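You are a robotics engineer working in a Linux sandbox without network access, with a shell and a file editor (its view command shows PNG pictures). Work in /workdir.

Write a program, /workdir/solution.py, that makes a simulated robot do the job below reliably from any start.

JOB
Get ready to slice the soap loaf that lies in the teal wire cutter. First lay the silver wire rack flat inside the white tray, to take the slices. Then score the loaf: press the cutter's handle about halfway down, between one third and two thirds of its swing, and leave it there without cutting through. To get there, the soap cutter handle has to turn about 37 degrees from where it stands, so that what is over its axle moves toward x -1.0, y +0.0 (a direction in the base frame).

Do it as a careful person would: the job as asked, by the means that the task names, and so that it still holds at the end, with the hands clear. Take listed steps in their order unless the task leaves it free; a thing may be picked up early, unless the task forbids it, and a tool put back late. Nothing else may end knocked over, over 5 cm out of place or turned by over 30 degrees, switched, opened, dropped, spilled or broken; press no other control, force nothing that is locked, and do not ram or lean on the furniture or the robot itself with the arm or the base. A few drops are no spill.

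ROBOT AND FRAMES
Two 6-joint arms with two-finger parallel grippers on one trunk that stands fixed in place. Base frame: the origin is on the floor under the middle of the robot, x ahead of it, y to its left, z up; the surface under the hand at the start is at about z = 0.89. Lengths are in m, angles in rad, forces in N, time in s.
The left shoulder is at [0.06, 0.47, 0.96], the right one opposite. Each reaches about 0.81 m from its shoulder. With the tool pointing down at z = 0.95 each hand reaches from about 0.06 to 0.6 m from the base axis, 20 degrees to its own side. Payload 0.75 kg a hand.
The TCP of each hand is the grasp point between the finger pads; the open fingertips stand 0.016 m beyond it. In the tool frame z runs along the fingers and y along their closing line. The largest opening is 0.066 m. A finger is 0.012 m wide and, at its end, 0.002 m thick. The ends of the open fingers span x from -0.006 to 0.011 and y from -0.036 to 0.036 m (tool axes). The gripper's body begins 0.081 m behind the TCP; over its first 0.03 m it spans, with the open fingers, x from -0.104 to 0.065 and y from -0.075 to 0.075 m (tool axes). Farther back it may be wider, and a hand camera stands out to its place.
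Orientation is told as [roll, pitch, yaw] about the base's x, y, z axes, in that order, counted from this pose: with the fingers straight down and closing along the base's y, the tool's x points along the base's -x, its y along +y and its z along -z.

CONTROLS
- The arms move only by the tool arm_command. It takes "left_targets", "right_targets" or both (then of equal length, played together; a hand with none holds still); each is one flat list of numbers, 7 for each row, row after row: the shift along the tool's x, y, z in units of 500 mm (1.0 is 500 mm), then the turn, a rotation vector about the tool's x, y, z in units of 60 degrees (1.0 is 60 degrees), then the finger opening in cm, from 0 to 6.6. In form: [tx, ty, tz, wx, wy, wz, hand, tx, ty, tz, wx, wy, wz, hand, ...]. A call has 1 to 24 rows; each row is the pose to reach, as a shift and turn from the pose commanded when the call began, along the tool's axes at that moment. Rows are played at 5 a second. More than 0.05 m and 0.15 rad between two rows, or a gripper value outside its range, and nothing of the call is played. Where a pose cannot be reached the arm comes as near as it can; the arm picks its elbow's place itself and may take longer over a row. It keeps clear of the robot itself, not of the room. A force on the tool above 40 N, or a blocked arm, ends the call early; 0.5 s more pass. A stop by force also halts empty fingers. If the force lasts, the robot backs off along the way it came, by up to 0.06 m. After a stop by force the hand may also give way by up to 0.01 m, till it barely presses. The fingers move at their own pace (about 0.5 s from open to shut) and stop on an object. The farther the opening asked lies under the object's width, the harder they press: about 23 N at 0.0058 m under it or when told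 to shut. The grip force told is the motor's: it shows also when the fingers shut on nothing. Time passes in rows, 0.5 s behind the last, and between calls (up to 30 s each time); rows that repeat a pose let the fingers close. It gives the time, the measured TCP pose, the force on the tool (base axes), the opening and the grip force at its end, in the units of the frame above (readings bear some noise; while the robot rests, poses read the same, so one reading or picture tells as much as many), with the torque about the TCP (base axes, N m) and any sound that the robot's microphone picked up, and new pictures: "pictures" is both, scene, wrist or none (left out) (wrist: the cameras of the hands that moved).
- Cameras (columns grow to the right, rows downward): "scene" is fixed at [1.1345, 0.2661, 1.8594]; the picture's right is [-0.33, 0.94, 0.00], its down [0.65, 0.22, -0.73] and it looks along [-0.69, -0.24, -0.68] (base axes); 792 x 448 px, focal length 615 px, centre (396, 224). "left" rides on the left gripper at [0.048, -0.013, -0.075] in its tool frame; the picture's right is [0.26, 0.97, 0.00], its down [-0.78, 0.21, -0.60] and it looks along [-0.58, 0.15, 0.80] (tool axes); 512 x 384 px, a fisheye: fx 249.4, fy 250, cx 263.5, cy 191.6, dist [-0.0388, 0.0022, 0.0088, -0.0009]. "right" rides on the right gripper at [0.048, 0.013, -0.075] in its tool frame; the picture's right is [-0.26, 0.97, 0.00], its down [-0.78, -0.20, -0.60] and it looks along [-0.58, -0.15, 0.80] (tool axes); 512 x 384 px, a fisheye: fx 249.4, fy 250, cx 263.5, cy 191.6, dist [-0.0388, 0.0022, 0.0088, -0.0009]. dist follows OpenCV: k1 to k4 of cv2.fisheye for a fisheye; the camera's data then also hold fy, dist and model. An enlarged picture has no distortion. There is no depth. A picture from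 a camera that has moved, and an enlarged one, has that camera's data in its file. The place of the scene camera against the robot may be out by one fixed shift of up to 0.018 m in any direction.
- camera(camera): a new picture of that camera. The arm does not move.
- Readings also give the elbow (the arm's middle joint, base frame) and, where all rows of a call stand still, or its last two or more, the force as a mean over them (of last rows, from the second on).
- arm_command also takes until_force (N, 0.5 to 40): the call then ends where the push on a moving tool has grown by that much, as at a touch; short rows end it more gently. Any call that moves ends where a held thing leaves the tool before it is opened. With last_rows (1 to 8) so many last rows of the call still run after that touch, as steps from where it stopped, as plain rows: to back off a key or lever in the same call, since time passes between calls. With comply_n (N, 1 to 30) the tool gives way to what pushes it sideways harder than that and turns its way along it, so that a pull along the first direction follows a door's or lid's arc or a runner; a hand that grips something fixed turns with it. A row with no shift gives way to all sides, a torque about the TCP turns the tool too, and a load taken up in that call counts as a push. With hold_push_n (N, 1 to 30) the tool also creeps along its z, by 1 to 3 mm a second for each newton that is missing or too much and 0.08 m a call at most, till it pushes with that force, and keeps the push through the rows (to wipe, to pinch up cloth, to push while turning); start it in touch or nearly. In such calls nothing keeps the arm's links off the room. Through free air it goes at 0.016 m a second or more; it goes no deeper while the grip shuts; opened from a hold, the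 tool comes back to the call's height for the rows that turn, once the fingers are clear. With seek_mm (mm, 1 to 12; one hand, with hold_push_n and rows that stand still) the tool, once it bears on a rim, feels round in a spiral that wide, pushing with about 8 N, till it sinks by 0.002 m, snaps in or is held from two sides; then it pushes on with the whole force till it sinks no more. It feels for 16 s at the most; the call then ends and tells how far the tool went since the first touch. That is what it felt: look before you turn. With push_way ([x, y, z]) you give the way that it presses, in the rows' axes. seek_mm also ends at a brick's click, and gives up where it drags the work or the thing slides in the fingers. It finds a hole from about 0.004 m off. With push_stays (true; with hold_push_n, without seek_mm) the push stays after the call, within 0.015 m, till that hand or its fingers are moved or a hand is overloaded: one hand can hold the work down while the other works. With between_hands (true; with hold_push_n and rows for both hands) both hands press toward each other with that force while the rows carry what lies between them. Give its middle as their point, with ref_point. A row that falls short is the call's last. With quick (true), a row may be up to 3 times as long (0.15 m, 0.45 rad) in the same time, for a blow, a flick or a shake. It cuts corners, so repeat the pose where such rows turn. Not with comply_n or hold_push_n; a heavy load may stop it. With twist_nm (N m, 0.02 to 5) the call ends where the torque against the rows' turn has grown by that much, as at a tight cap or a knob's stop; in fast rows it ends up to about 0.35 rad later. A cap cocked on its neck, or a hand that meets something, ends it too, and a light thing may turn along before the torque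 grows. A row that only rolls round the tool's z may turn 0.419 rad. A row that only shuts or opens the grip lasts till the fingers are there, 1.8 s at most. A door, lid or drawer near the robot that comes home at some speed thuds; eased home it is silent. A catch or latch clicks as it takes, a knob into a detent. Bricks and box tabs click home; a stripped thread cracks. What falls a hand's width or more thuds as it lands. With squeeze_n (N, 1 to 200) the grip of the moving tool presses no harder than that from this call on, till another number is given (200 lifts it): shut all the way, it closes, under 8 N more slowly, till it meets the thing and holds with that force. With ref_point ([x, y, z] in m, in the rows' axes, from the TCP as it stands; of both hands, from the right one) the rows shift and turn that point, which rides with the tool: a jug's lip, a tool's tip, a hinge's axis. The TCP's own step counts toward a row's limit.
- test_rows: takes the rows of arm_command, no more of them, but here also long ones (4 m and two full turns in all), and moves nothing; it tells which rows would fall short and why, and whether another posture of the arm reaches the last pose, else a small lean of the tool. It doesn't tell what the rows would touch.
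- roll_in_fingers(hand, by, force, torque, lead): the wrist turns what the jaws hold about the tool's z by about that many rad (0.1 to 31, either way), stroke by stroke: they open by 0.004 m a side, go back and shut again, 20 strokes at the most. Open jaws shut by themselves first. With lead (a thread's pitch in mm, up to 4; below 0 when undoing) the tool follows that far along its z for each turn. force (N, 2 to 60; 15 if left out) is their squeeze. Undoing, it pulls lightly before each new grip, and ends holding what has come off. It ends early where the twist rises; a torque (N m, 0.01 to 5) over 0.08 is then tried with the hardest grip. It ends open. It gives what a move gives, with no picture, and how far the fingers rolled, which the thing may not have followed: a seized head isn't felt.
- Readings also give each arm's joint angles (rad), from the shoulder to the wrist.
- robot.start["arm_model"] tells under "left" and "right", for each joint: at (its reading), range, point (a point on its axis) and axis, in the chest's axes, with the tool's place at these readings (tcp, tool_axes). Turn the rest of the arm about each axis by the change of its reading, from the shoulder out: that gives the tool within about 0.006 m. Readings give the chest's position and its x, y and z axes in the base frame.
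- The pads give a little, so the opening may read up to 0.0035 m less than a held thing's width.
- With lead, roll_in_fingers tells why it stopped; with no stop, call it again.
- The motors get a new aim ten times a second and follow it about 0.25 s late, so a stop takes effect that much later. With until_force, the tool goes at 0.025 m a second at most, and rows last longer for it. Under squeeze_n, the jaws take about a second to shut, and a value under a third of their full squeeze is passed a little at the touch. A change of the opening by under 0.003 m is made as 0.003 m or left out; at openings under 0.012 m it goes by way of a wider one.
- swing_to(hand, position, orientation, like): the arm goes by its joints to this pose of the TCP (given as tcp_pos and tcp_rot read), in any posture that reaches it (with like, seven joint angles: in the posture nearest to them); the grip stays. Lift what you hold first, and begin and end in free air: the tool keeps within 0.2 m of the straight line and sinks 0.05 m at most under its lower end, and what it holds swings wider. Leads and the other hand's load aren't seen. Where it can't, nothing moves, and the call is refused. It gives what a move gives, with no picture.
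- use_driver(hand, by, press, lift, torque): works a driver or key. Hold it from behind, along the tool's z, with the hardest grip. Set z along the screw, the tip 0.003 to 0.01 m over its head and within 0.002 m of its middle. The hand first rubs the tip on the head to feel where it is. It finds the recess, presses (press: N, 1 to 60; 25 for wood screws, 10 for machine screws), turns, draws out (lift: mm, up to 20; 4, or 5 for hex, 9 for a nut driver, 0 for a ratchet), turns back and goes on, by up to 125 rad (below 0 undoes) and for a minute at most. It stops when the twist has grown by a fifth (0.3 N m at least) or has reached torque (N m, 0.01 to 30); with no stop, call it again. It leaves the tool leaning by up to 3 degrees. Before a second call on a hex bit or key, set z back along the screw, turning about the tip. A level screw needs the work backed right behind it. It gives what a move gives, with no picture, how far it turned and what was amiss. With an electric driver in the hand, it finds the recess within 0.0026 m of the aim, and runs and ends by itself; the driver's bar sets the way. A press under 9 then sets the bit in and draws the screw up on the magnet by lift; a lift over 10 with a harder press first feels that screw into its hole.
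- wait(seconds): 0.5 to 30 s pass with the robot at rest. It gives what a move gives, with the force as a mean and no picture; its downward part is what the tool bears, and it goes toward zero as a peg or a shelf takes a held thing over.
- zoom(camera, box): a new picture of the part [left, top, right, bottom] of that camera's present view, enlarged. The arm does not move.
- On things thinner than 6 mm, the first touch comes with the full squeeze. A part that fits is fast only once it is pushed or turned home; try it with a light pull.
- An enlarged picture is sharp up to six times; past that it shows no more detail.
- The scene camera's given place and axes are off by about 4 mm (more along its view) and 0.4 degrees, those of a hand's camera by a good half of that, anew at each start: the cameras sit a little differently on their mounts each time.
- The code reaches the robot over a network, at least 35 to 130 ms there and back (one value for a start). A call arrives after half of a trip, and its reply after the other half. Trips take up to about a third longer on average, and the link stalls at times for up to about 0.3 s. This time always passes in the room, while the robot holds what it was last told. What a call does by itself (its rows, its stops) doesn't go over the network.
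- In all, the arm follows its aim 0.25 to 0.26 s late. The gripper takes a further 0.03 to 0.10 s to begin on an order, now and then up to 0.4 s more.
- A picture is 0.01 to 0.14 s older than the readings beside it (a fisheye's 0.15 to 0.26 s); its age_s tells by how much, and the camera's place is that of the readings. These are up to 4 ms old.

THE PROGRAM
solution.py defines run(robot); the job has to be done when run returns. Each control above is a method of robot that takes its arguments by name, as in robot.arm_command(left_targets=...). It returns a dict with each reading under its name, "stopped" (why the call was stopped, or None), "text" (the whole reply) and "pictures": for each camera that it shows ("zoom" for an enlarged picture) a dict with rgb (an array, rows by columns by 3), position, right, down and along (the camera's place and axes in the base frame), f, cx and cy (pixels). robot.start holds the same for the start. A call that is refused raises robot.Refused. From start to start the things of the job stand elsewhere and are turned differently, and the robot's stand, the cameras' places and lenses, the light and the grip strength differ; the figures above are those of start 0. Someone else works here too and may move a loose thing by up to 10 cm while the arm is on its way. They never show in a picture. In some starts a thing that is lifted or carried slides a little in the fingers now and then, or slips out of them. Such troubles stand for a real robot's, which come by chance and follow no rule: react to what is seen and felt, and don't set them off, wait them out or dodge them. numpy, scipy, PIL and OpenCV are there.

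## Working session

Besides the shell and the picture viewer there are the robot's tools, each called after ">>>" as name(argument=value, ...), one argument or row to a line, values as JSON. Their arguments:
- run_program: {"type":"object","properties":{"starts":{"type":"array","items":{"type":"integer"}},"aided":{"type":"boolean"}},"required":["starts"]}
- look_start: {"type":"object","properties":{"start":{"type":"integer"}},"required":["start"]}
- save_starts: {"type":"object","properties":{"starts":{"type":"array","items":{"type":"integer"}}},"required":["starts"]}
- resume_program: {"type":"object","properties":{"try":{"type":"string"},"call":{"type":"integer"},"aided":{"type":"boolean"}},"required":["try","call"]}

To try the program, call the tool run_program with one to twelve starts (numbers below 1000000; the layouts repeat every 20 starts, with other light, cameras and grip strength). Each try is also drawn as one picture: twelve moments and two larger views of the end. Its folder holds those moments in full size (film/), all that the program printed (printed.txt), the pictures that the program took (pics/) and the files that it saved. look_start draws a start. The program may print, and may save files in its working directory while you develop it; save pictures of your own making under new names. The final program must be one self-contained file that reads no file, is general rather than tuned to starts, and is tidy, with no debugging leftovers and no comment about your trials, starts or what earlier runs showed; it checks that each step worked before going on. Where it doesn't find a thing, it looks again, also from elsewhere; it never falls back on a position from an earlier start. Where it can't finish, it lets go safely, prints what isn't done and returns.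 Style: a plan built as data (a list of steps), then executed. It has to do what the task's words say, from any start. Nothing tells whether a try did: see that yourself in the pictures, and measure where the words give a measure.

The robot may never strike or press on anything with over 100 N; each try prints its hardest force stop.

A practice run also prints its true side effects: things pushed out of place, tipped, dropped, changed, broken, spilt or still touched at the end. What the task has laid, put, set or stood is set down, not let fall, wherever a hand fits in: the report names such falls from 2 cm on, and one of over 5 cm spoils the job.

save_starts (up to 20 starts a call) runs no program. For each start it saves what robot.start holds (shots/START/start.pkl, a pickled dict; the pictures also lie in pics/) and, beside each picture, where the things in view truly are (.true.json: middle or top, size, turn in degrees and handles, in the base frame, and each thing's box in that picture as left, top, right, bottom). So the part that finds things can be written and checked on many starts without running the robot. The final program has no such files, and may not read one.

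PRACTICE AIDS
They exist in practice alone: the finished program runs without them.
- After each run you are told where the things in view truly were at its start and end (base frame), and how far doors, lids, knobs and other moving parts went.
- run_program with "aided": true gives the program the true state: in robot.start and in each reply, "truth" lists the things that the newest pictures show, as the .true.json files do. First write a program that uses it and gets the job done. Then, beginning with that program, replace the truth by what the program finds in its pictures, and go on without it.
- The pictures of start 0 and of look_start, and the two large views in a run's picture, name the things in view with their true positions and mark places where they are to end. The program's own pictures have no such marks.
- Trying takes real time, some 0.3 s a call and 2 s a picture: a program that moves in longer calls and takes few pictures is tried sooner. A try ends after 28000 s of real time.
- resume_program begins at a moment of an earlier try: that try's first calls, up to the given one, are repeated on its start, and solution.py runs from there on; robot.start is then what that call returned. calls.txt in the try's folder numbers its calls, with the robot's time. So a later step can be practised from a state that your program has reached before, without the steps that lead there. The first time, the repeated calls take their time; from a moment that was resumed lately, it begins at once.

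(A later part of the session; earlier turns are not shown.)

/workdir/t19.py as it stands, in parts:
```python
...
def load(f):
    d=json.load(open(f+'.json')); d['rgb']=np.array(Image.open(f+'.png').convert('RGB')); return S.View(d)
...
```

View /workdir/vtray.png

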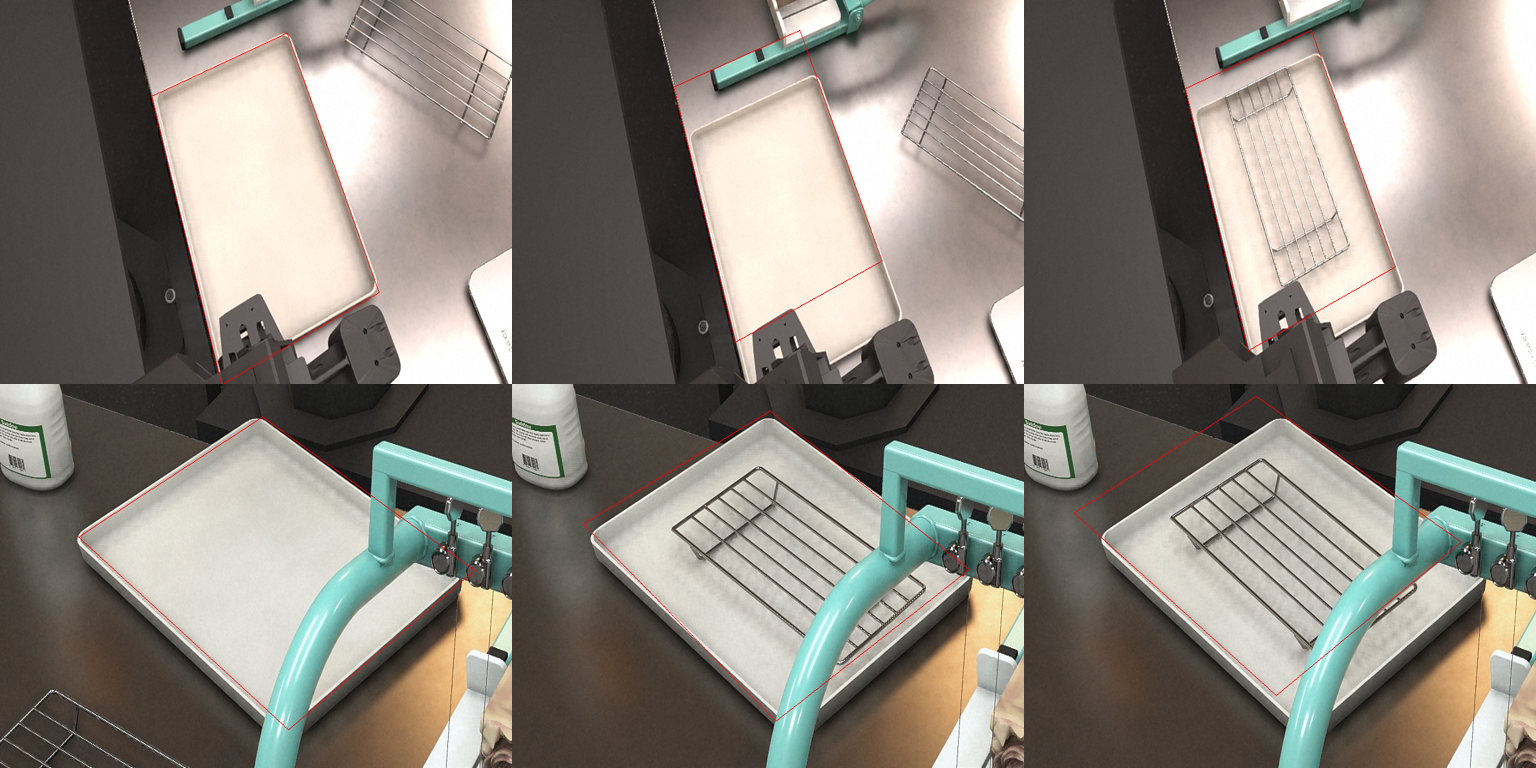

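```bash
cd /workdir && ls shots/3 shots/3/pics | head -20; python - <<'E'
import json,pickle
t=json.load(open('shots/3/pics/000_scene.true.json'))
print(type(t), str(t)[:700])
s=pickle.load(open('shots/3/start.pkl','rb')); print(list(s.keys()))
E
awk '/^class View/{p=1} p{print} /def project/{if(p)exit}' p1_vision.py; awk '/^def hide_fingers/{p=1} p{print; n++} n>14{exit}' p1_vision.py; awk '/-- the cutter/{p=1} p{print; n++} n>62{exit}' p1_vision.py
```

```text
shots/3:
pics
start.pkl

shots/3/pics:
000_left.json
000_left.png
000_left.true.json
000_right.json
000_right.png
000_right.true.json
000_scene.json
000_scene.png
000_scene.true.json
<class 'dict'> {'time_s': 0.0, 'things': [{'name': 'wire drying rack', 'centre': [0.635, -0.175, 0.901], 'size': [0.253, 0.114, 0.022], 'yaw': 84.0, 'tilt': 0, 'foot_top_z': [0.89, 0.912], 'box': [383, 306, 489, 403]}, {'name': 'white drying tray', 'top': [0.376, -0.272, 0.894], 'size': [0.318, 0.218], 'yaw': -94.0}, {'name': 'soap cutter handle', 'centre': [0.636, 0.2, 1.049], 'handles': [[0.599, 0.2, 1.185]], 'moves': 'turns', 'axis': [0.0, 1.0, 0.0], 'pivot': [0.6, 0.2, 0.931], 'now': 74.0, 'shut_open': [0.0, 74.0], 'box': [461, 148, 610, 312]}, {'name': 'alcohol spray bottle trigger', 'centre': [0.38, -0.509, 1.07], 'handles': [[0.38, -0.503, 1.065]], 'moves': 'turns', 'axis': [-1.0, 0.0, 0.0], 'pivot'
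['stopped', 'text', 'time_s', 'left_tcp_pos', 'left_tcp_rot', 'left_contact_force', 'left_moment', 'left_grip_width', 'left_finger_force', 'left_joint angles', 'left_elbow', 'right_tcp_pos', 'right_tcp_rot', 'right_contact_force', 'right_moment', 'right_grip_width', 'right_finger_force', 'right_joint angles', 'right_elbow', 'chest position', 'chest axes', 'pictures', 'arm_model']
class View:
    """A picture with its camera, and the pixels in which the room can be seen."""

    def __init__(self, picture):
        self.data = picture
        self.rgb = np.ascontiguousarray(picture["rgb"], np.uint8)
        axes = np.column_stack([picture[k] for k in ("right", "down", "along")])
        self.pose = Pose(picture["position"], Rotation.from_matrix(axes).as_matrix())
        self.f = picture["f"]
        self.fisheye = picture.get("model") == "fisheye"
        self.clear = np.zeros(self.rgb.shape[:2], np.uint8)
        self.clear[2:-2, 2:-2] = 1
        if self.fisheye:
            v, u = np.indices(self.clear.shape)
            self.clear[np.hypot(u - picture["cx"], v - picture["cy"]) > self.f] = 0

    def project(self, points):
def hide_fingers(view, tool, opening):
    for side in (-1, 1):
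        for part in FINGER_PARTS:
            view.hide(tool(finger(part, side, opening)), 3)
# ---------------------------------------------------------------- the cutter

class Rods:
    """A frame of rods, each with its two ends, its round radius and the half sizes of its square section."""

    def __init__(self, rods):
        self.start, self.end, self.radius, self.half = (np.array(column, float) for column in zip(*rods))
        self.points = np.concatenate([np.linspace(a, b, 1 + int(np.linalg.norm(b - a) / 0.025), endpoint=False)
                                      for a, b in zip(self.start, self.end)])

    def gaps(self, pose, eye, rays):
        """By what angle each ray from eye passes the frame's contour; below zero inside it."""
        a, e, rays = self.start - pose.inverse()(eye), self.end - self.start, rays @ pose.R
        on_a, on_e = rays @ a.T, rays @ e.T
        share = np.clip((on_a * on_e - (a * e).sum(1)) / np.maximum((e * e).sum(1) - on_e ** 2, 1e-12), 0, 1)
        depth = on_a + share * on_e
        miss = a + share[..., None] * e - depth[..., None] * rays[:, None]
        distance = np.linalg.norm(miss, axis=-1) + 1e-9
        gap = distance - self.radius - (np.abs(miss) * self.half).sum(-1) / distance
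        return np.where(depth > 0.02, gap / np.maximum(depth, 0.02), 1).min(1)


# The cutter's frame: y along the axle, origin in its middle. The handle is given shut; it opens about +y.
AXLE_Z = TABLE_Z + 0.041
SWING = np.radians(74)
BAR = np.array([-0.2444, 0, 0.069])
HOOP = [(-0.001, 0.01), *[(0.0907 * np.cos(a) - 0.092, 0.0907 * np.sin(a) + 0.099) for a in np.linspace(0, np.pi, 9)],
        (-0.183, 0.01)]
HANDLE = Rods(
    [([x, -0.171, z], [x, 0.171, z], 0, half) for x, z, half in
     [(BAR[0], BAR[2], (0.0064, 0.003, 0.0064)), (-0.188, 0, (0.0024, 0.01, 0.0122)), (0, 0, (0.013, 0.015, 0.012))]]
    + [([BAR[0], y, BAR[2]], [-0.205, y, 0.066], 0, [0.004] * 3) for y in (-0.1723, 0.1723)]
    + [([a[0], y, a[1]], [b[0], y, b[1]], 0.0122, [0] * 3) for a, b in zip(HOOP, HOOP[1:]) for y in (-0.1723, 0.1723)])
RAILS = Rods([([-0.255, y, -0.028], [0, y, -0.028], 0, (0.007, 0.007, 0.0045)) for y in (-0.181, 0.181)])
# Slack in x, y, z, the three turns and the handle's angle.
STANDING = (0.03, 0.03, 0.01, 0.006, 0.006, 0.1, 0.2)
FROM_AFAR = (0.03, 0.03, 0.03, 0.06, 0.06, 0.1, 0.2)
FROM_HAND = (0.02, 0.02, 0.02, 0.06, 0.06, 0.06, 0.005)


class Cutter:
    """The cutter's pose and the angle by which its handle stands open."""

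    def __init__(self, pose, angle):
        self.pose, self.angle = pose, angle

    @property
    def handle(self):
        return self.pose @ Pose([0, 0, 0], turn([0, self.angle, 0]))

    @property
    def points(self):
        return np.r_[self.handle(HANDLE.points), self.pose(RAILS.points)]

    def nudged(self, seven):
        return Cutter(self.pose.nudged(seven[:6]), self.angle + seven[6])

    def tilted(self, rotvec):
        """The cutter turned about the middle of its bar."""
        bar = self.handle(BAR)
        return Cutter(Pose(bar - turn(rotvec) @ bar, turn(rotvec)) @ self.pose, self.angle)

    def gaps(self, view, rays):
```

```bash
cd /workdir && ls && wc -l p1_vision.py p2_arm.py p3_rack.py p8_run.py && cat p1_vision.py
```

```text
__pycache__
a.png
b.png
build.sh
carve.py
carve2.py
cutP.pkl
dump.py
dump2.py
final.py
lib.py
log.txt
m0.png
m1.png
m2.png
m3.png
mkdrop.sh
mos.py
p1_old.py
p1_old2.txt
p1_vision.py
p2_arm.py
p3_old2.txt
p3_rack.bak
p3_rack.py
p8_run.py
p9_dev.py
pics
probe_drop.py
probe_end.py
probe_handle.py
probe_look.py
probe_resume.py
runs
sagdata.py
shots
sol_new_dev.py
sol_old_dev.py
solution.py
solution_v1_12of12.py
solution_v2_12of12.py
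solution_v3_12of12.py
start0
summ.py
t1.py
t10.py
t11.py
t12.py
t13.py
t14.py
t15.py
t16.py
t17.pkl
t17.py
t18.py
t19.py
t2.py
t3.py
t4.py
t5.py
t6.py
t7.py
t8.py
t9.py
tv.py
v107.png
v107b.png
v112.png
vis.py
vtray.png
  521 p1_vision.py
  140 p2_arm.py
  500 p3_rack.py
   55 p8_run.py
 1216 total
"""Lay the wire rack in the tray, then press the soap cutter's handle halfway down."""
from collections import deque, namedtuple

import cv2
import numpy as np
from scipy.ndimage import gaussian_filter1d, map_coordinates, maximum_filter
from scipy.spatial.transform import Rotation

UP = np.array([0.0, 0.0, 1.0])
TABLE_Z = 0.89
DEBUG = {}


# ---------------------------------------------------------------- geometry

def unit(v):
    v = np.asarray(v, float)
    return v / np.linalg.norm(v, axis=-1, keepdims=True)


def turn(rotvec):
    return Rotation.from_rotvec(rotvec).as_matrix()


def grid(x, y, z):
    return np.stack(np.meshgrid(x, y, z), -1).reshape(-1, 3)


def angle_between(A, B):
    return np.arccos(np.clip((np.sum(A * B) - 1) / 2, -1, 1))


def wrap_half(angle):
    """The smallest turn that equals angle for a thing with half-turn symmetry."""
    return (angle + np.pi / 2) % np.pi - np.pi / 2


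class Pose:
    """A rigid placement: position p and axes R (as columns)."""

    def __init__(self, p, R):
        self.p, self.R = np.array(p, float), np.array(R, float)

    @staticmethod
    def flat(x, y, z, yaw):
        return Pose([x, y, z], turn(yaw * UP))

    @property
    def yaw(self):
        return np.arctan2(self.R[1, 0], self.R[0, 0])

    @property
    def tilt(self):
        return np.arccos(np.clip(self.R[2, 2], -1, 1))

    def __call__(self, points):
        return np.asarray(points) @ self.R.T + self.p

    def __matmul__(self, other):
        return Pose(self(other.p), self.R @ other.R)

    def inverse(self):
        return Pose(-self.R.T @ self.p, self.R.T)

    def shifted(self, by):
        return Pose(self.p + by, self.R)

    def nudged(self, six):
        return Pose(self.p + six[:3], turn(six[3:]) @ self.R)

    def to(self, other):
        """The shift and the rotation vector that lead from here to other."""
        return np.r_[other.p - self.p, Rotation.from_matrix(other.R @ self.R.T).as_rotvec()]


# ---------------------------------------------------------------- pictures

class View:
    """A picture with its camera, and the pixels in which the room can be seen."""

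    def __init__(self, picture):
        self.data = picture
        self.rgb = np.ascontiguousarray(picture["rgb"], np.uint8)
        axes = np.column_stack([picture[k] for k in ("right", "down", "along")])
        self.pose = Pose(picture["position"], Rotation.from_matrix(axes).as_matrix())
        self.f = picture["f"]
        self.fisheye = picture.get("model") == "fisheye"
        self.clear = np.zeros(self.rgb.shape[:2], np.uint8)
        self.clear[2:-2, 2:-2] = 1
        if self.fisheye:
            v, u = np.indices(self.clear.shape)
            self.clear[np.hypot(u - picture["cx"], v - picture["cy"]) > self.f] = 0

    def project(self, points):
        x, y, z = np.moveaxis((np.asarray(points) - self.pose.p) @ self.pose.R, -1, 0)
        if self.fisheye:
            r = np.hypot(x, y) + 1e-12
            t = np.arctan2(r, z)
            scale = t * np.polyval([*self.data["dist"][::-1], 1], np.minimum(t, 1.6) ** 2) / r
        else:
            scale = 1 / np.maximum(z, 1e-6)
        return np.stack([self.data["cx"] + self.f * x * scale,
                         self.data["cy"] + self.data.get("fy", self.f) * y * scale], -1)

    def rays(self, pixels):
        xy = (pixels - [self.data["cx"], self.data["cy"]]) / [self.f, self.data.get("fy", self.f)]
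        ahead = np.ones(len(xy))
        if self.fisheye:
            t = r = np.linalg.norm(xy, axis=1) + 1e-9
            for _ in range(5):
                t = r / np.polyval([*self.data["dist"][::-1], 1], t ** 2)
            ahead = r / np.tan(t)
        return unit(np.column_stack([xy, ahead])) @ self.pose.R.T

    def metres_per_pixel(self, points):
        return np.linalg.norm(np.asarray(points) - self.pose.p, axis=-1) / self.f

    def hide(self, corners, margin):
        """Mark the convex body with these corners as something that blocks the view."""
        corners = np.asarray(corners)
        share = np.linspace(0, 1, 7)[:, None, None, None]
        pixels = self.project((share * corners[:, None] + (1 - share) * corners).reshape(-1, 3))
        hull = cv2.convexHull(np.clip(pixels, -4000, 4000).astype(np.int32))
        cv2.fillConvexPoly(self.clear, hull, 0)
        cv2.polylines(self.clear, [hull], True, 0, 2 * margin)

    def thin_marks(self, at):
        """How much each pixel looks like a wire, bright or dark, at the distance of this point."""
        size = 2 * int(np.clip(0.004 / self.metres_per_pixel(at), 3, 12)) + 1
        grey = cv2.cvtColor(self.rgb, cv2.COLOR_RGB2GRAY)
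        contrast = np.abs(cv2.GaussianBlur(grey.astype(np.float32), (0, 0), 0.5) - cv2.medianBlur(grey, size))
        return contrast ** 2 / (contrast ** 2 + 14.0 ** 2)

    def brightness(self):
        """The logarithm of the weakest colour: high on white things only."""
        return np.log(cv2.GaussianBlur(self.rgb.min(2).astype(np.float32), (0, 0), 0.8) + 10)

    def white(self):
        return (self.brightness() > np.log(140)) * self.clear

    def teal(self):
        """1 on teal pixels, once the light's colour cast is taken out."""
        image = cv2.GaussianBlur(self.rgb.astype(np.float32), (0, 0), 0.6)
        greys = image[(image.min(2) > np.maximum(25, 0.7 * image.max(2))) & (image.max(2) < 245)]
        cast = np.median(greys / greys[:, 1:2], axis=0) if len(greys) else 1
        r, g, b = np.moveaxis(image / cast, -1, 0)
        hue = (g - r > 0.13 * g + 4) & (b - r > 0.45 * (g - r)) & (b - r < 1.45 * (g - r))
        return (hue & (g > (50 if self.fisheye else 95))).astype(np.float32)


def edge_marks(image, half):
    slope = np.hypot(*np.gradient(image))
    return slope ** 2 / (slope ** 2 + half ** 2)


def sample(image, pixels):
    return map_coordinates(image, [pixels[..., 1], pixels[..., 0]], output=np.float32, order=1)


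def seen_from_above(view, images, middle, reach, cell):
    """Redraw images of this view onto the level square round middle (columns along x, rows along y)."""
    steps = np.arange(-int(reach / cell), int(reach / cell) + 1) * cell
    x, y = np.meshgrid(steps, steps)
    pixels = view.project(np.stack([x, y, 0 * x], -1) + middle).astype(np.float32)
    return [cv2.remap(image.astype(np.float32), pixels, None, cv2.INTER_LINEAR) for image in images]


def search_level(images, score, middle, within, cell, yaws, count):
    """The best places and turns of a pattern; score rates every cell of the turned top views."""
    n = len(images[0])
    steps = (np.arange(n) - n // 2) * cell
    inside = np.hypot(*np.meshgrid(steps, steps)) <= within
    found = []
    for yaw in yaws:
        warp = cv2.getRotationMatrix2D((n // 2, n // 2), np.degrees(yaw), 1)
        rating = score(*[cv2.warpAffine(image, warp, (n, n)) for image in images])
        rating[~inside] = -1e9
        rows, columns = np.nonzero(inside & (rating == maximum_filter(rating, 7)))
        for k in np.argsort(-rating[rows, columns])[:count]:
            place = middle + turn(yaw * UP) @ [steps[columns[k]], steps[rows[k]], 0]
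            found.append((rating[rows[k], columns[k]], Pose.flat(*place, yaw)))
    return found


def distinct(found, count):
    """The best few of these rated poses that are not the same find twice."""
    kept = []
    for _, pose in sorted(found, key=lambda f: -f[0]):
        if all(np.linalg.norm(pose.p - k.p) > 0.009 or abs(wrap_half(pose.yaw - k.yaw)) > 0.09 for k in kept):
            kept.append(pose)
            if len(kept) == count:
                break
    return kept


def lines_at(image, offsets, cell, length, axis):
    """For each cell, the sum of image along lines of this length at these offsets along axis."""
    n = int(length / cell) | 1
    sums = cv2.boxFilter(image, -1, (n, 1) if axis == 0 else (1, n), normalize=False,
                         borderType=cv2.BORDER_CONSTANT)
    return cell * sum(np.roll(sums, -round(o / cell), axis) for o in offsets)


def smooth(image, sigma, axis):
    n = int(6 * sigma) | 1
    return cv2.GaussianBlur(image, (1, n) if axis == 0 else (n, 1), sigma, sigmaY=sigma)


class Outline:
    """A thing's straight lines, cut into short pieces that are looked for one by one."""

    def __init__(self, lines, piece):
        self.points, self.radius, self.line = [], [], []
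        for k, (a, b, radius) in enumerate(lines):
            a, b = np.array(a, float), np.array(b, float)
            n = round(np.linalg.norm(b - a) / piece)
            for i in range(n):
                self.points.append(a + np.outer((i + np.linspace(0.04, 0.96, 13)) / n, b - a))
                self.radius.append(radius)
                self.line.append(k)
        self.points, self.radius, self.line = map(np.array, (self.points, self.radius, self.line))

    def look(self, view, marks, pose, within):
        """Per piece: its pixel as found, its normal, its blur in pixels, its strength, and whether it is in view."""
        points = pose(self.points)
        pixels = view.project(points)
        along = pixels[:, -1] - pixels[:, 0]
        normal = unit(along[:, ::-1] * [1, -1] + 1e-9)
        size = view.metres_per_pixel(points[:, 6])
        blur = np.maximum(0.9, self.radius / size)
        across = 0.5 * blur[:, None] * np.arange(-28, 29)
        spots = pixels[:, None] + across[:, :, None, None] * normal[:, None, None]
        clear = sample(view.clear, spots)
        profile = (sample(marks, spots) * clear).mean(-1)
        ridge = gaussian_filter1d(profile, 2, mode="nearest") - gaussian_filter1d(profile, 6, mode="nearest")
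        liked = ridge * np.exp(-0.5 * (across * size[:, None] / within) ** 2)
        rows, best = np.arange(len(ridge)), np.clip(liked.argmax(1), 1, 55)
        a, b, c = ridge[rows, best - 1], ridge[rows, best], ridge[rows, best + 1]
        fine = np.clip(0.5 * (a - c) / np.minimum(a - 2 * b + c, -1e-6), -1, 1)
        found = pixels[:, 6] + (across[rows, best] + 0.5 * blur * fine)[:, None] * normal
        seen = (clear[:, 25:32].mean((1, 2)) > 0.8) & (np.linalg.norm(along, axis=1) > 2)
        return found, normal, blur, np.clip(b / 0.08, 0, 1) * seen, seen

    def fit(self, view, marks, guess, slack):
        """Pull the pose onto the picture. Gives it, with each piece's support (0 to 1) and whether it is in view."""
        pose, middles = guess, self.points[:, 6]
        for within in (0.005, 0.004, 0.003, 0.003, 0.002, 0.002, 0.0015):
            found, normal, blur, strength, seen = self.look(view, marks, pose, within)
            width = np.maximum(blur, 0.5 * within / view.metres_per_pixel(pose(middles)))

            def misses(at):
                return ((view.project(at(middles)) - found) * normal).sum(1)

            for _ in range(3):
                miss = misses(pose)
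                slope = np.column_stack([(misses(pose.nudged(d)) - miss) / 1e-5 for d in 1e-5 * np.eye(6)])
                weight = strength / (1 + (miss / width) ** 2) ** 2 / blur ** 2
                firm = np.diag(1 / np.square(slack))
                step = np.linalg.solve(slope.T @ (weight[:, None] * slope) + firm,
                                       -slope.T @ (weight * miss) - firm @ guess.to(pose))
                pose = pose.nudged(step)
        return pose, strength * np.exp(-0.5 * (misses(pose) / blur) ** 2), seen


# ---------------------------------------------------------------- the rack

# The rack's frame: x along the wires, origin in the middle of the wires' plane.
RACK_HALF_LENGTH, RACK_HALF_WIDTH, RACK_HEIGHT = 0.125, 0.055, 0.0205
WIRE_SPACING = 0.01657
INNER_WIRES = WIRE_SPACING * np.arange(-2, 3)
SKIDS = (-0.0954, 0.081)
RACK = Outline(
    [([-RACK_HALF_LENGTH, y, 0], [RACK_HALF_LENGTH, y, 0], 0.0011) for y in INNER_WIRES]
    + [([-0.12, y, 0], [0.12, y, 0], 0.0016) for y in (-RACK_HALF_WIDTH, RACK_HALF_WIDTH)]
    + [([x, -0.05, 0], [x, 0.05, 0], 0.0016) for x in (-RACK_HALF_LENGTH, RACK_HALF_LENGTH)]
    + [([x, -0.044, -0.0195], [x, 0.044, -0.0195], 0.0014) for x in SKIDS],
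    piece=0.018)
CROSSWISE = RACK.line >= 7
LOOKALIKES = [Pose.flat(along, 0, 0, end) for along in 0.007 * np.arange(-3, 4) for end in (0, np.pi)]
LEVEL = (0.02, 0.02, 0.0002, 0.001, 0.001, 0.2)
TILTED = (0.02, 0.02, 0.0005, 0.1, 0.1, 0.2)
FREE = (0.02, 0.02, 0.02, 0.1, 0.1, 0.2)
MOST_LYING_TILT = np.radians(24)  # seen edge on, a steeper rack would match any single line


def search_rack(view, middle, within, yaws, heights, slack):
    """The rack's pose, looked for round middle at these turns and heights, or None."""
    cell = 0.0015
    marks = view.thin_marks(middle)
    blurred = cv2.GaussianBlur(marks, (0, 0), max(0.3, 0.4 * cell / view.metres_per_pixel(middle)))

    def comb(image):
        long, short = [smooth(image, 0.002 / cell, axis) - smooth(image, 0.005 / cell, axis) for axis in (0, 1)]
        wires = [*INNER_WIRES, -RACK_HALF_WIDTH, RACK_HALF_WIDTH]
        return (lines_at(long, wires, cell, 2 * RACK_HALF_LENGTH, 0)
                + lines_at(short, [-RACK_HALF_LENGTH, RACK_HALF_LENGTH], cell, 2 * RACK_HALF_WIDTH, 1))

    found = []
    for height in heights:
        at = middle + height * UP
        tops = seen_from_above(view, [blurred * view.clear], at, within + 0.15, cell)
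        found += search_level(tops, comb, at, within, cell, yaws, 3)
    return fit_rack(view, distinct(found, 10), slack, LOOKALIKES, least=20, most_tilt=MOST_LYING_TILT)


def fit_rack(view, guesses, slack, lookalikes=(), least=12, most_tilt=np.pi):
    """The rack's pose near one of these guesses or their lookalikes; None if too little of it shows."""
    marks = view.thin_marks(guesses[0].p)

    def best_of(poses):
        fits = [RACK.fit(view, marks, pose, slack) for pose in poses]
        return max(fits, key=lambda f: (f[0].tilt < most_tilt, (f[1] - 0.25 * f[2]) @ (1 + CROSSWISE)))

    pose, support, seen = best_of(guesses)
    if slack is not LEVEL:
        pose, support, seen = best_of([pose @ Pose([0, 0, 0], turn([roll, 0, 0])) for roll in 0.06 * np.arange(-3, 4)])
    if lookalikes:
        pose, support, seen = best_of([pose @ other for other in lookalikes])
    DEBUG["rack"] = (round(support.sum(), 1), int(seen.sum()), round(support[CROSSWISE].sum(), 1), int(seen[CROSSWISE].sum()))
    wires_show = support.sum() > max(least, (0.68 if view.fisheye else 0.55) * seen.sum())
    ends_show = support[CROSSWISE].sum() >= 0.35 * (seen[CROSSWISE].sum() - 3)
    return pose if wires_show and ends_show and pose.tilt < most_tilt else None


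# ---------------------------------------------------------------- the tray

# The tray's frame: x along its length, origin in the middle of its rim's plane.
TRAY_HALF = np.array([0.165, 0.115])
TRAY_HEIGHT, TRAY_FLOOR, TRAY_TAPER = 0.021, 0.004, 0.008


def tray_outline(camera):
    """The tray's contour from this point of its frame: on each side the rim, or the foot where that shows."""
    lines = []
    for axis in (0, 1):
        out, along = np.eye(3)[axis], np.eye(3)[1 - axis] * (TRAY_HALF[1 - axis] - 0.02)
        for side in (-1, 1):
            edge = side * out * TRAY_HALF[axis]
            if (camera - edge) @ (side * out * TRAY_HEIGHT - UP * TRAY_TAPER) > 0:
                edge = edge - side * out * TRAY_TAPER - UP * TRAY_HEIGHT
            lines.append((edge - along, edge + along, 0.0015))
    return Outline(lines, piece=0.02)


def search_tray(view, middle, within, yaws, slack=LEVEL):
    """The tray's pose, looked for round middle at these turns, or None."""
    cell = 0.003

    def rate(image, clear, whites):
        floor = np.round(2 * TRAY_HALF / cell).astype(int) - 8 | 1
        total = cv2.blur(whites, tuple(floor), borderType=cv2.BORDER_CONSTANT)
        for axis in (0, 1):
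            step = np.abs(np.gradient(smooth(image, 1.5, 1 - axis), axis=axis)) * (clear > 0.99)
            edge = smooth(np.minimum(step / 0.05, 1), 1.0, axis)
            edge -= smooth(edge, 5.0, axis)
            half, length = TRAY_HALF[1 - axis], 2 * TRAY_HALF[axis]
            for side in (-1, 1):
                total += np.sqrt(np.maximum(lines_at(edge, [side * half], cell, length, axis), 0) + 0.01)
        return total

    images = [view.brightness(), cv2.erode(view.clear, np.ones((7, 7), np.uint8)), view.white()]
    tops = seen_from_above(view, images, middle, within + 0.21, cell)
    return fit_tray(view, distinct(search_level(tops, rate, middle, within, cell, yaws, 2), 6), slack)


def fit_tray(view, guesses, slack=LEVEL):
    """The tray's pose near one of these guesses, or None: its sides show, and the white lies inside them."""
    marks, white = edge_marks(view.brightness(), 0.05), view.white()
    floor = grid(np.linspace(-0.14, 0.14, 9), np.linspace(-0.09, 0.09, 7), [0])
    best, most = None, -np.inf
    for guess in guesses:
        outline = tray_outline(guess.inverse()(view.pose.p))
        pose, support, _ = outline.fit(view, marks, guess, slack)
        bands = [outline.points[:, 6] * [*1 + by / TRAY_HALF, 1] for by in (-0.007, 0.007)]
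        share, inside, outside = [sample(white, view.project(pose(points))).mean() for points in (floor, *bands)]
        sides_show = (np.bincount(outline.line, support) > 2).sum() >= 3 and support.sum() > 20
        rating = support.mean() + inside - outside
        DEBUG["last"] = (np.bincount(outline.line, support).round(1).tolist(), round(float(share), 2), round(float(inside), 2), round(float(outside), 2), round(float(rating), 2))
        if sides_show and share > 0.5 and rating > most:
            best, most = pose, rating
            DEBUG["tray"] = DEBUG["last"]
    return best


# ---------------------------------------------------------------- the cutter

class Rods:
    """A frame of rods, each with its two ends, its round radius and the half sizes of its square section."""

    def __init__(self, rods):
        self.start, self.end, self.radius, self.half = (np.array(column, float) for column in zip(*rods))
        self.points = np.concatenate([np.linspace(a, b, 1 + int(np.linalg.norm(b - a) / 0.025), endpoint=False)
                                      for a, b in zip(self.start, self.end)])

    def gaps(self, pose, eye, rays):
        """By what angle each ray from eye passes the frame's contour; below zero inside it."""
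        a, e, rays = self.start - pose.inverse()(eye), self.end - self.start, rays @ pose.R
        on_a, on_e = rays @ a.T, rays @ e.T
        share = np.clip((on_a * on_e - (a * e).sum(1)) / np.maximum((e * e).sum(1) - on_e ** 2, 1e-12), 0, 1)
        depth = on_a + share * on_e
        miss = a + share[..., None] * e - depth[..., None] * rays[:, None]
        distance = np.linalg.norm(miss, axis=-1) + 1e-9
        gap = distance - self.radius - (np.abs(miss) * self.half).sum(-1) / distance
        return np.where(depth > 0.02, gap / np.maximum(depth, 0.02), 1).min(1)


# The cutter's frame: y along the axle, origin in its middle. The handle is given shut; it opens about +y.
AXLE_Z = TABLE_Z + 0.041
SWING = np.radians(74)
BAR = np.array([-0.2444, 0, 0.069])
HOOP = [(-0.001, 0.01), *[(0.0907 * np.cos(a) - 0.092, 0.0907 * np.sin(a) + 0.099) for a in np.linspace(0, np.pi, 9)],
        (-0.183, 0.01)]
HANDLE = Rods(
    [([x, -0.171, z], [x, 0.171, z], 0, half) for x, z, half in
     [(BAR[0], BAR[2], (0.0064, 0.003, 0.0064)), (-0.188, 0, (0.0024, 0.01, 0.0122)), (0, 0, (0.013, 0.015, 0.012))]]
    + [([BAR[0], y, BAR[2]], [-0.205, y, 0.066], 0, [0.004] * 3) for y in (-0.1723, 0.1723)]
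    + [([a[0], y, a[1]], [b[0], y, b[1]], 0.0122, [0] * 3) for a, b in zip(HOOP, HOOP[1:]) for y in (-0.1723, 0.1723)])
RAILS = Rods([([-0.255, y, -0.028], [0, y, -0.028], 0, (0.007, 0.007, 0.0045)) for y in (-0.181, 0.181)])
# Slack in x, y, z, the three turns and the handle's angle.
STANDING = (0.03, 0.03, 0.01, 0.006, 0.006, 0.1, 0.2)
FROM_AFAR = (0.03, 0.03, 0.03, 0.06, 0.06, 0.1, 0.2)
FROM_HAND = (0.02, 0.02, 0.02, 0.06, 0.06, 0.06, 0.005)


class Cutter:
    """The cutter's pose and the angle by which its handle stands open."""

    def __init__(self, pose, angle):
        self.pose, self.angle = pose, angle

    @property
    def handle(self):
        return self.pose @ Pose([0, 0, 0], turn([0, self.angle, 0]))

    @property
    def points(self):
        return np.r_[self.handle(HANDLE.points), self.pose(RAILS.points)]

    def nudged(self, seven):
        return Cutter(self.pose.nudged(seven[:6]), self.angle + seven[6])

    def tilted(self, rotvec):
        """The cutter turned about the middle of its bar."""
        bar = self.handle(BAR)
        return Cutter(Pose(bar - turn(rotvec) @ bar, turn(rotvec)) @ self.pose, self.angle)

    def gaps(self, view, rays):
        return np.minimum(HANDLE.gaps(self.handle, view.pose.p, rays), RAILS.gaps(self.pose, view.pose.p, rays))

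    def distance(self, points):
        """How far the nearest of these points is from the ground that the cutter covers."""
        local = self.pose.inverse()(points)[..., :2]
        return np.linalg.norm(np.maximum(np.abs(local - [-0.04, 0]) - [0.23, 0.2], 0), axis=-1).min()


def search_cutter(view, guesses, shifts, slack, least=0.25):
    """The cutter, looked for at the first guess itself and at each guess moved by each shift; or None."""
    teal = view.teal()
    coarse = 0.008 / np.linalg.norm(guesses[0].handle(BAR) - view.pose.p)
    blurred = cv2.GaussianBlur(teal, (0, 0), coarse * view.f / 2) * view.clear
    found = [(np.inf, guesses[0])]
    for guess in guesses:
        rating = sample(blurred, view.project(guess.points + shifts[:, None])).mean(1)
        found.append((rating.max(), Cutter(guess.pose.shifted(shifts[rating.argmax()]), guess.angle)))

    contour = np.concatenate([np.argwhere((np.roll(teal, -1, axis) != teal) & (view.clear > 0)) + 0.5 * np.eye(2)[axis]
                              for axis in (0, 1)])
    if len(contour) < 300:
        return None
    rays = view.rays(contour[np.linspace(0, len(contour) - 1, 500).astype(int), ::-1])
    fine, firm = max(coarse / 5, 1.2 / view.f), np.diag(1 / np.square(slack))
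    best, most = None, least
    for _, guess in sorted(found, key=lambda f: -f[0])[:8]:
        total = np.zeros(7)
        for width in np.geomspace(1.5 * coarse, fine, 14):
            gaps = guess.nudged(total).gaps(view, rays)
            slope = np.column_stack([guess.nudged(total + d).gaps(view, rays) - gaps for d in 1e-5 * np.eye(7)]) / 1e-5
            weight = (np.abs(slope).max(1) < 200) / (1 + (gaps / width) ** 2) ** 2 / (3 * fine) ** 2
            total -= np.linalg.solve(slope.T @ (weight[:, None] * slope) + firm,
                                     slope.T @ (weight * gaps) + firm @ total)
        cutter = guess.nudged(total)
        gaps = cutter.gaps(view, rays)
        support, covered = np.exp(-0.5 * (gaps / fine) ** 2).mean(), (gaps < 2 * fine).mean()
        if support > most and covered > 0.55:
            best, most = cutter, support
            DEBUG["cutter"] = (round(support, 2), round(covered, 2))
    return best


# ---------------------------------------------------------------- the hands

MAX_OPEN = 0.066
# One finger in the tool's frame, from the plane of its tip; two convex parts.
FINGER_PARTS = 0.001 * np.array([
    [[-1, 0, 16], [9, 0, 16], [-1, 2, 16], [9, 2, 16],
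     [20, 5, -40], [20, 25, -36], [-27, 7, -55], [-27, 26, -55]],
    [[17, 7, -37], [19, 30, -33], [27, 7, -50], [27, 40, -42],
     [27, 7, -72], [27, 45, -72], [-27, 7, -55], [-27, 45, -72]],
])
FINGER_EDGES = 0.001 * np.array([[[8.45, 1.8, 16], [15.75, 17.2, -20]], [[-0.8, 0.1, 16], [-19.3, 5.1, -35]]])


def finger(points, side, opening):
    return (points + [0, opening / 2, 0]) * [1, side, 1]


def true_tool(view, tool, opening):
    """Where the fingers really are for the hand's camera, which sits a little off its told place."""
    edges = Outline([(*finger(edge, side, opening), 0.0005) for side in (-1, 1) for edge in FINGER_EDGES], piece=0.009)
    marks = edge_marks(view.brightness(), 0.12)
    guesses = [tool.shifted(tool.R @ [x, y, 0]) for x in (-0.003, 0, 0.003) for y in (-0.002, 0.002)]
    pose, support, _ = max((edges.fit(view, marks, guess, [0.003] * 3 + [0.002] * 3) for guess in guesses),
                           key=lambda f: f[1].sum())
    DEBUG["tool"] = (round(support.mean(), 2), (1000 * tool.R.T @ (pose.p - tool.p)).round(1).tolist())
    return pose if support.mean() > 0.7 else tool


def hide_fingers(view, tool, opening):
    for side in (-1, 1):
        for part in FINGER_PARTS:
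            view.hide(tool(finger(part, side, opening)), 3)
```

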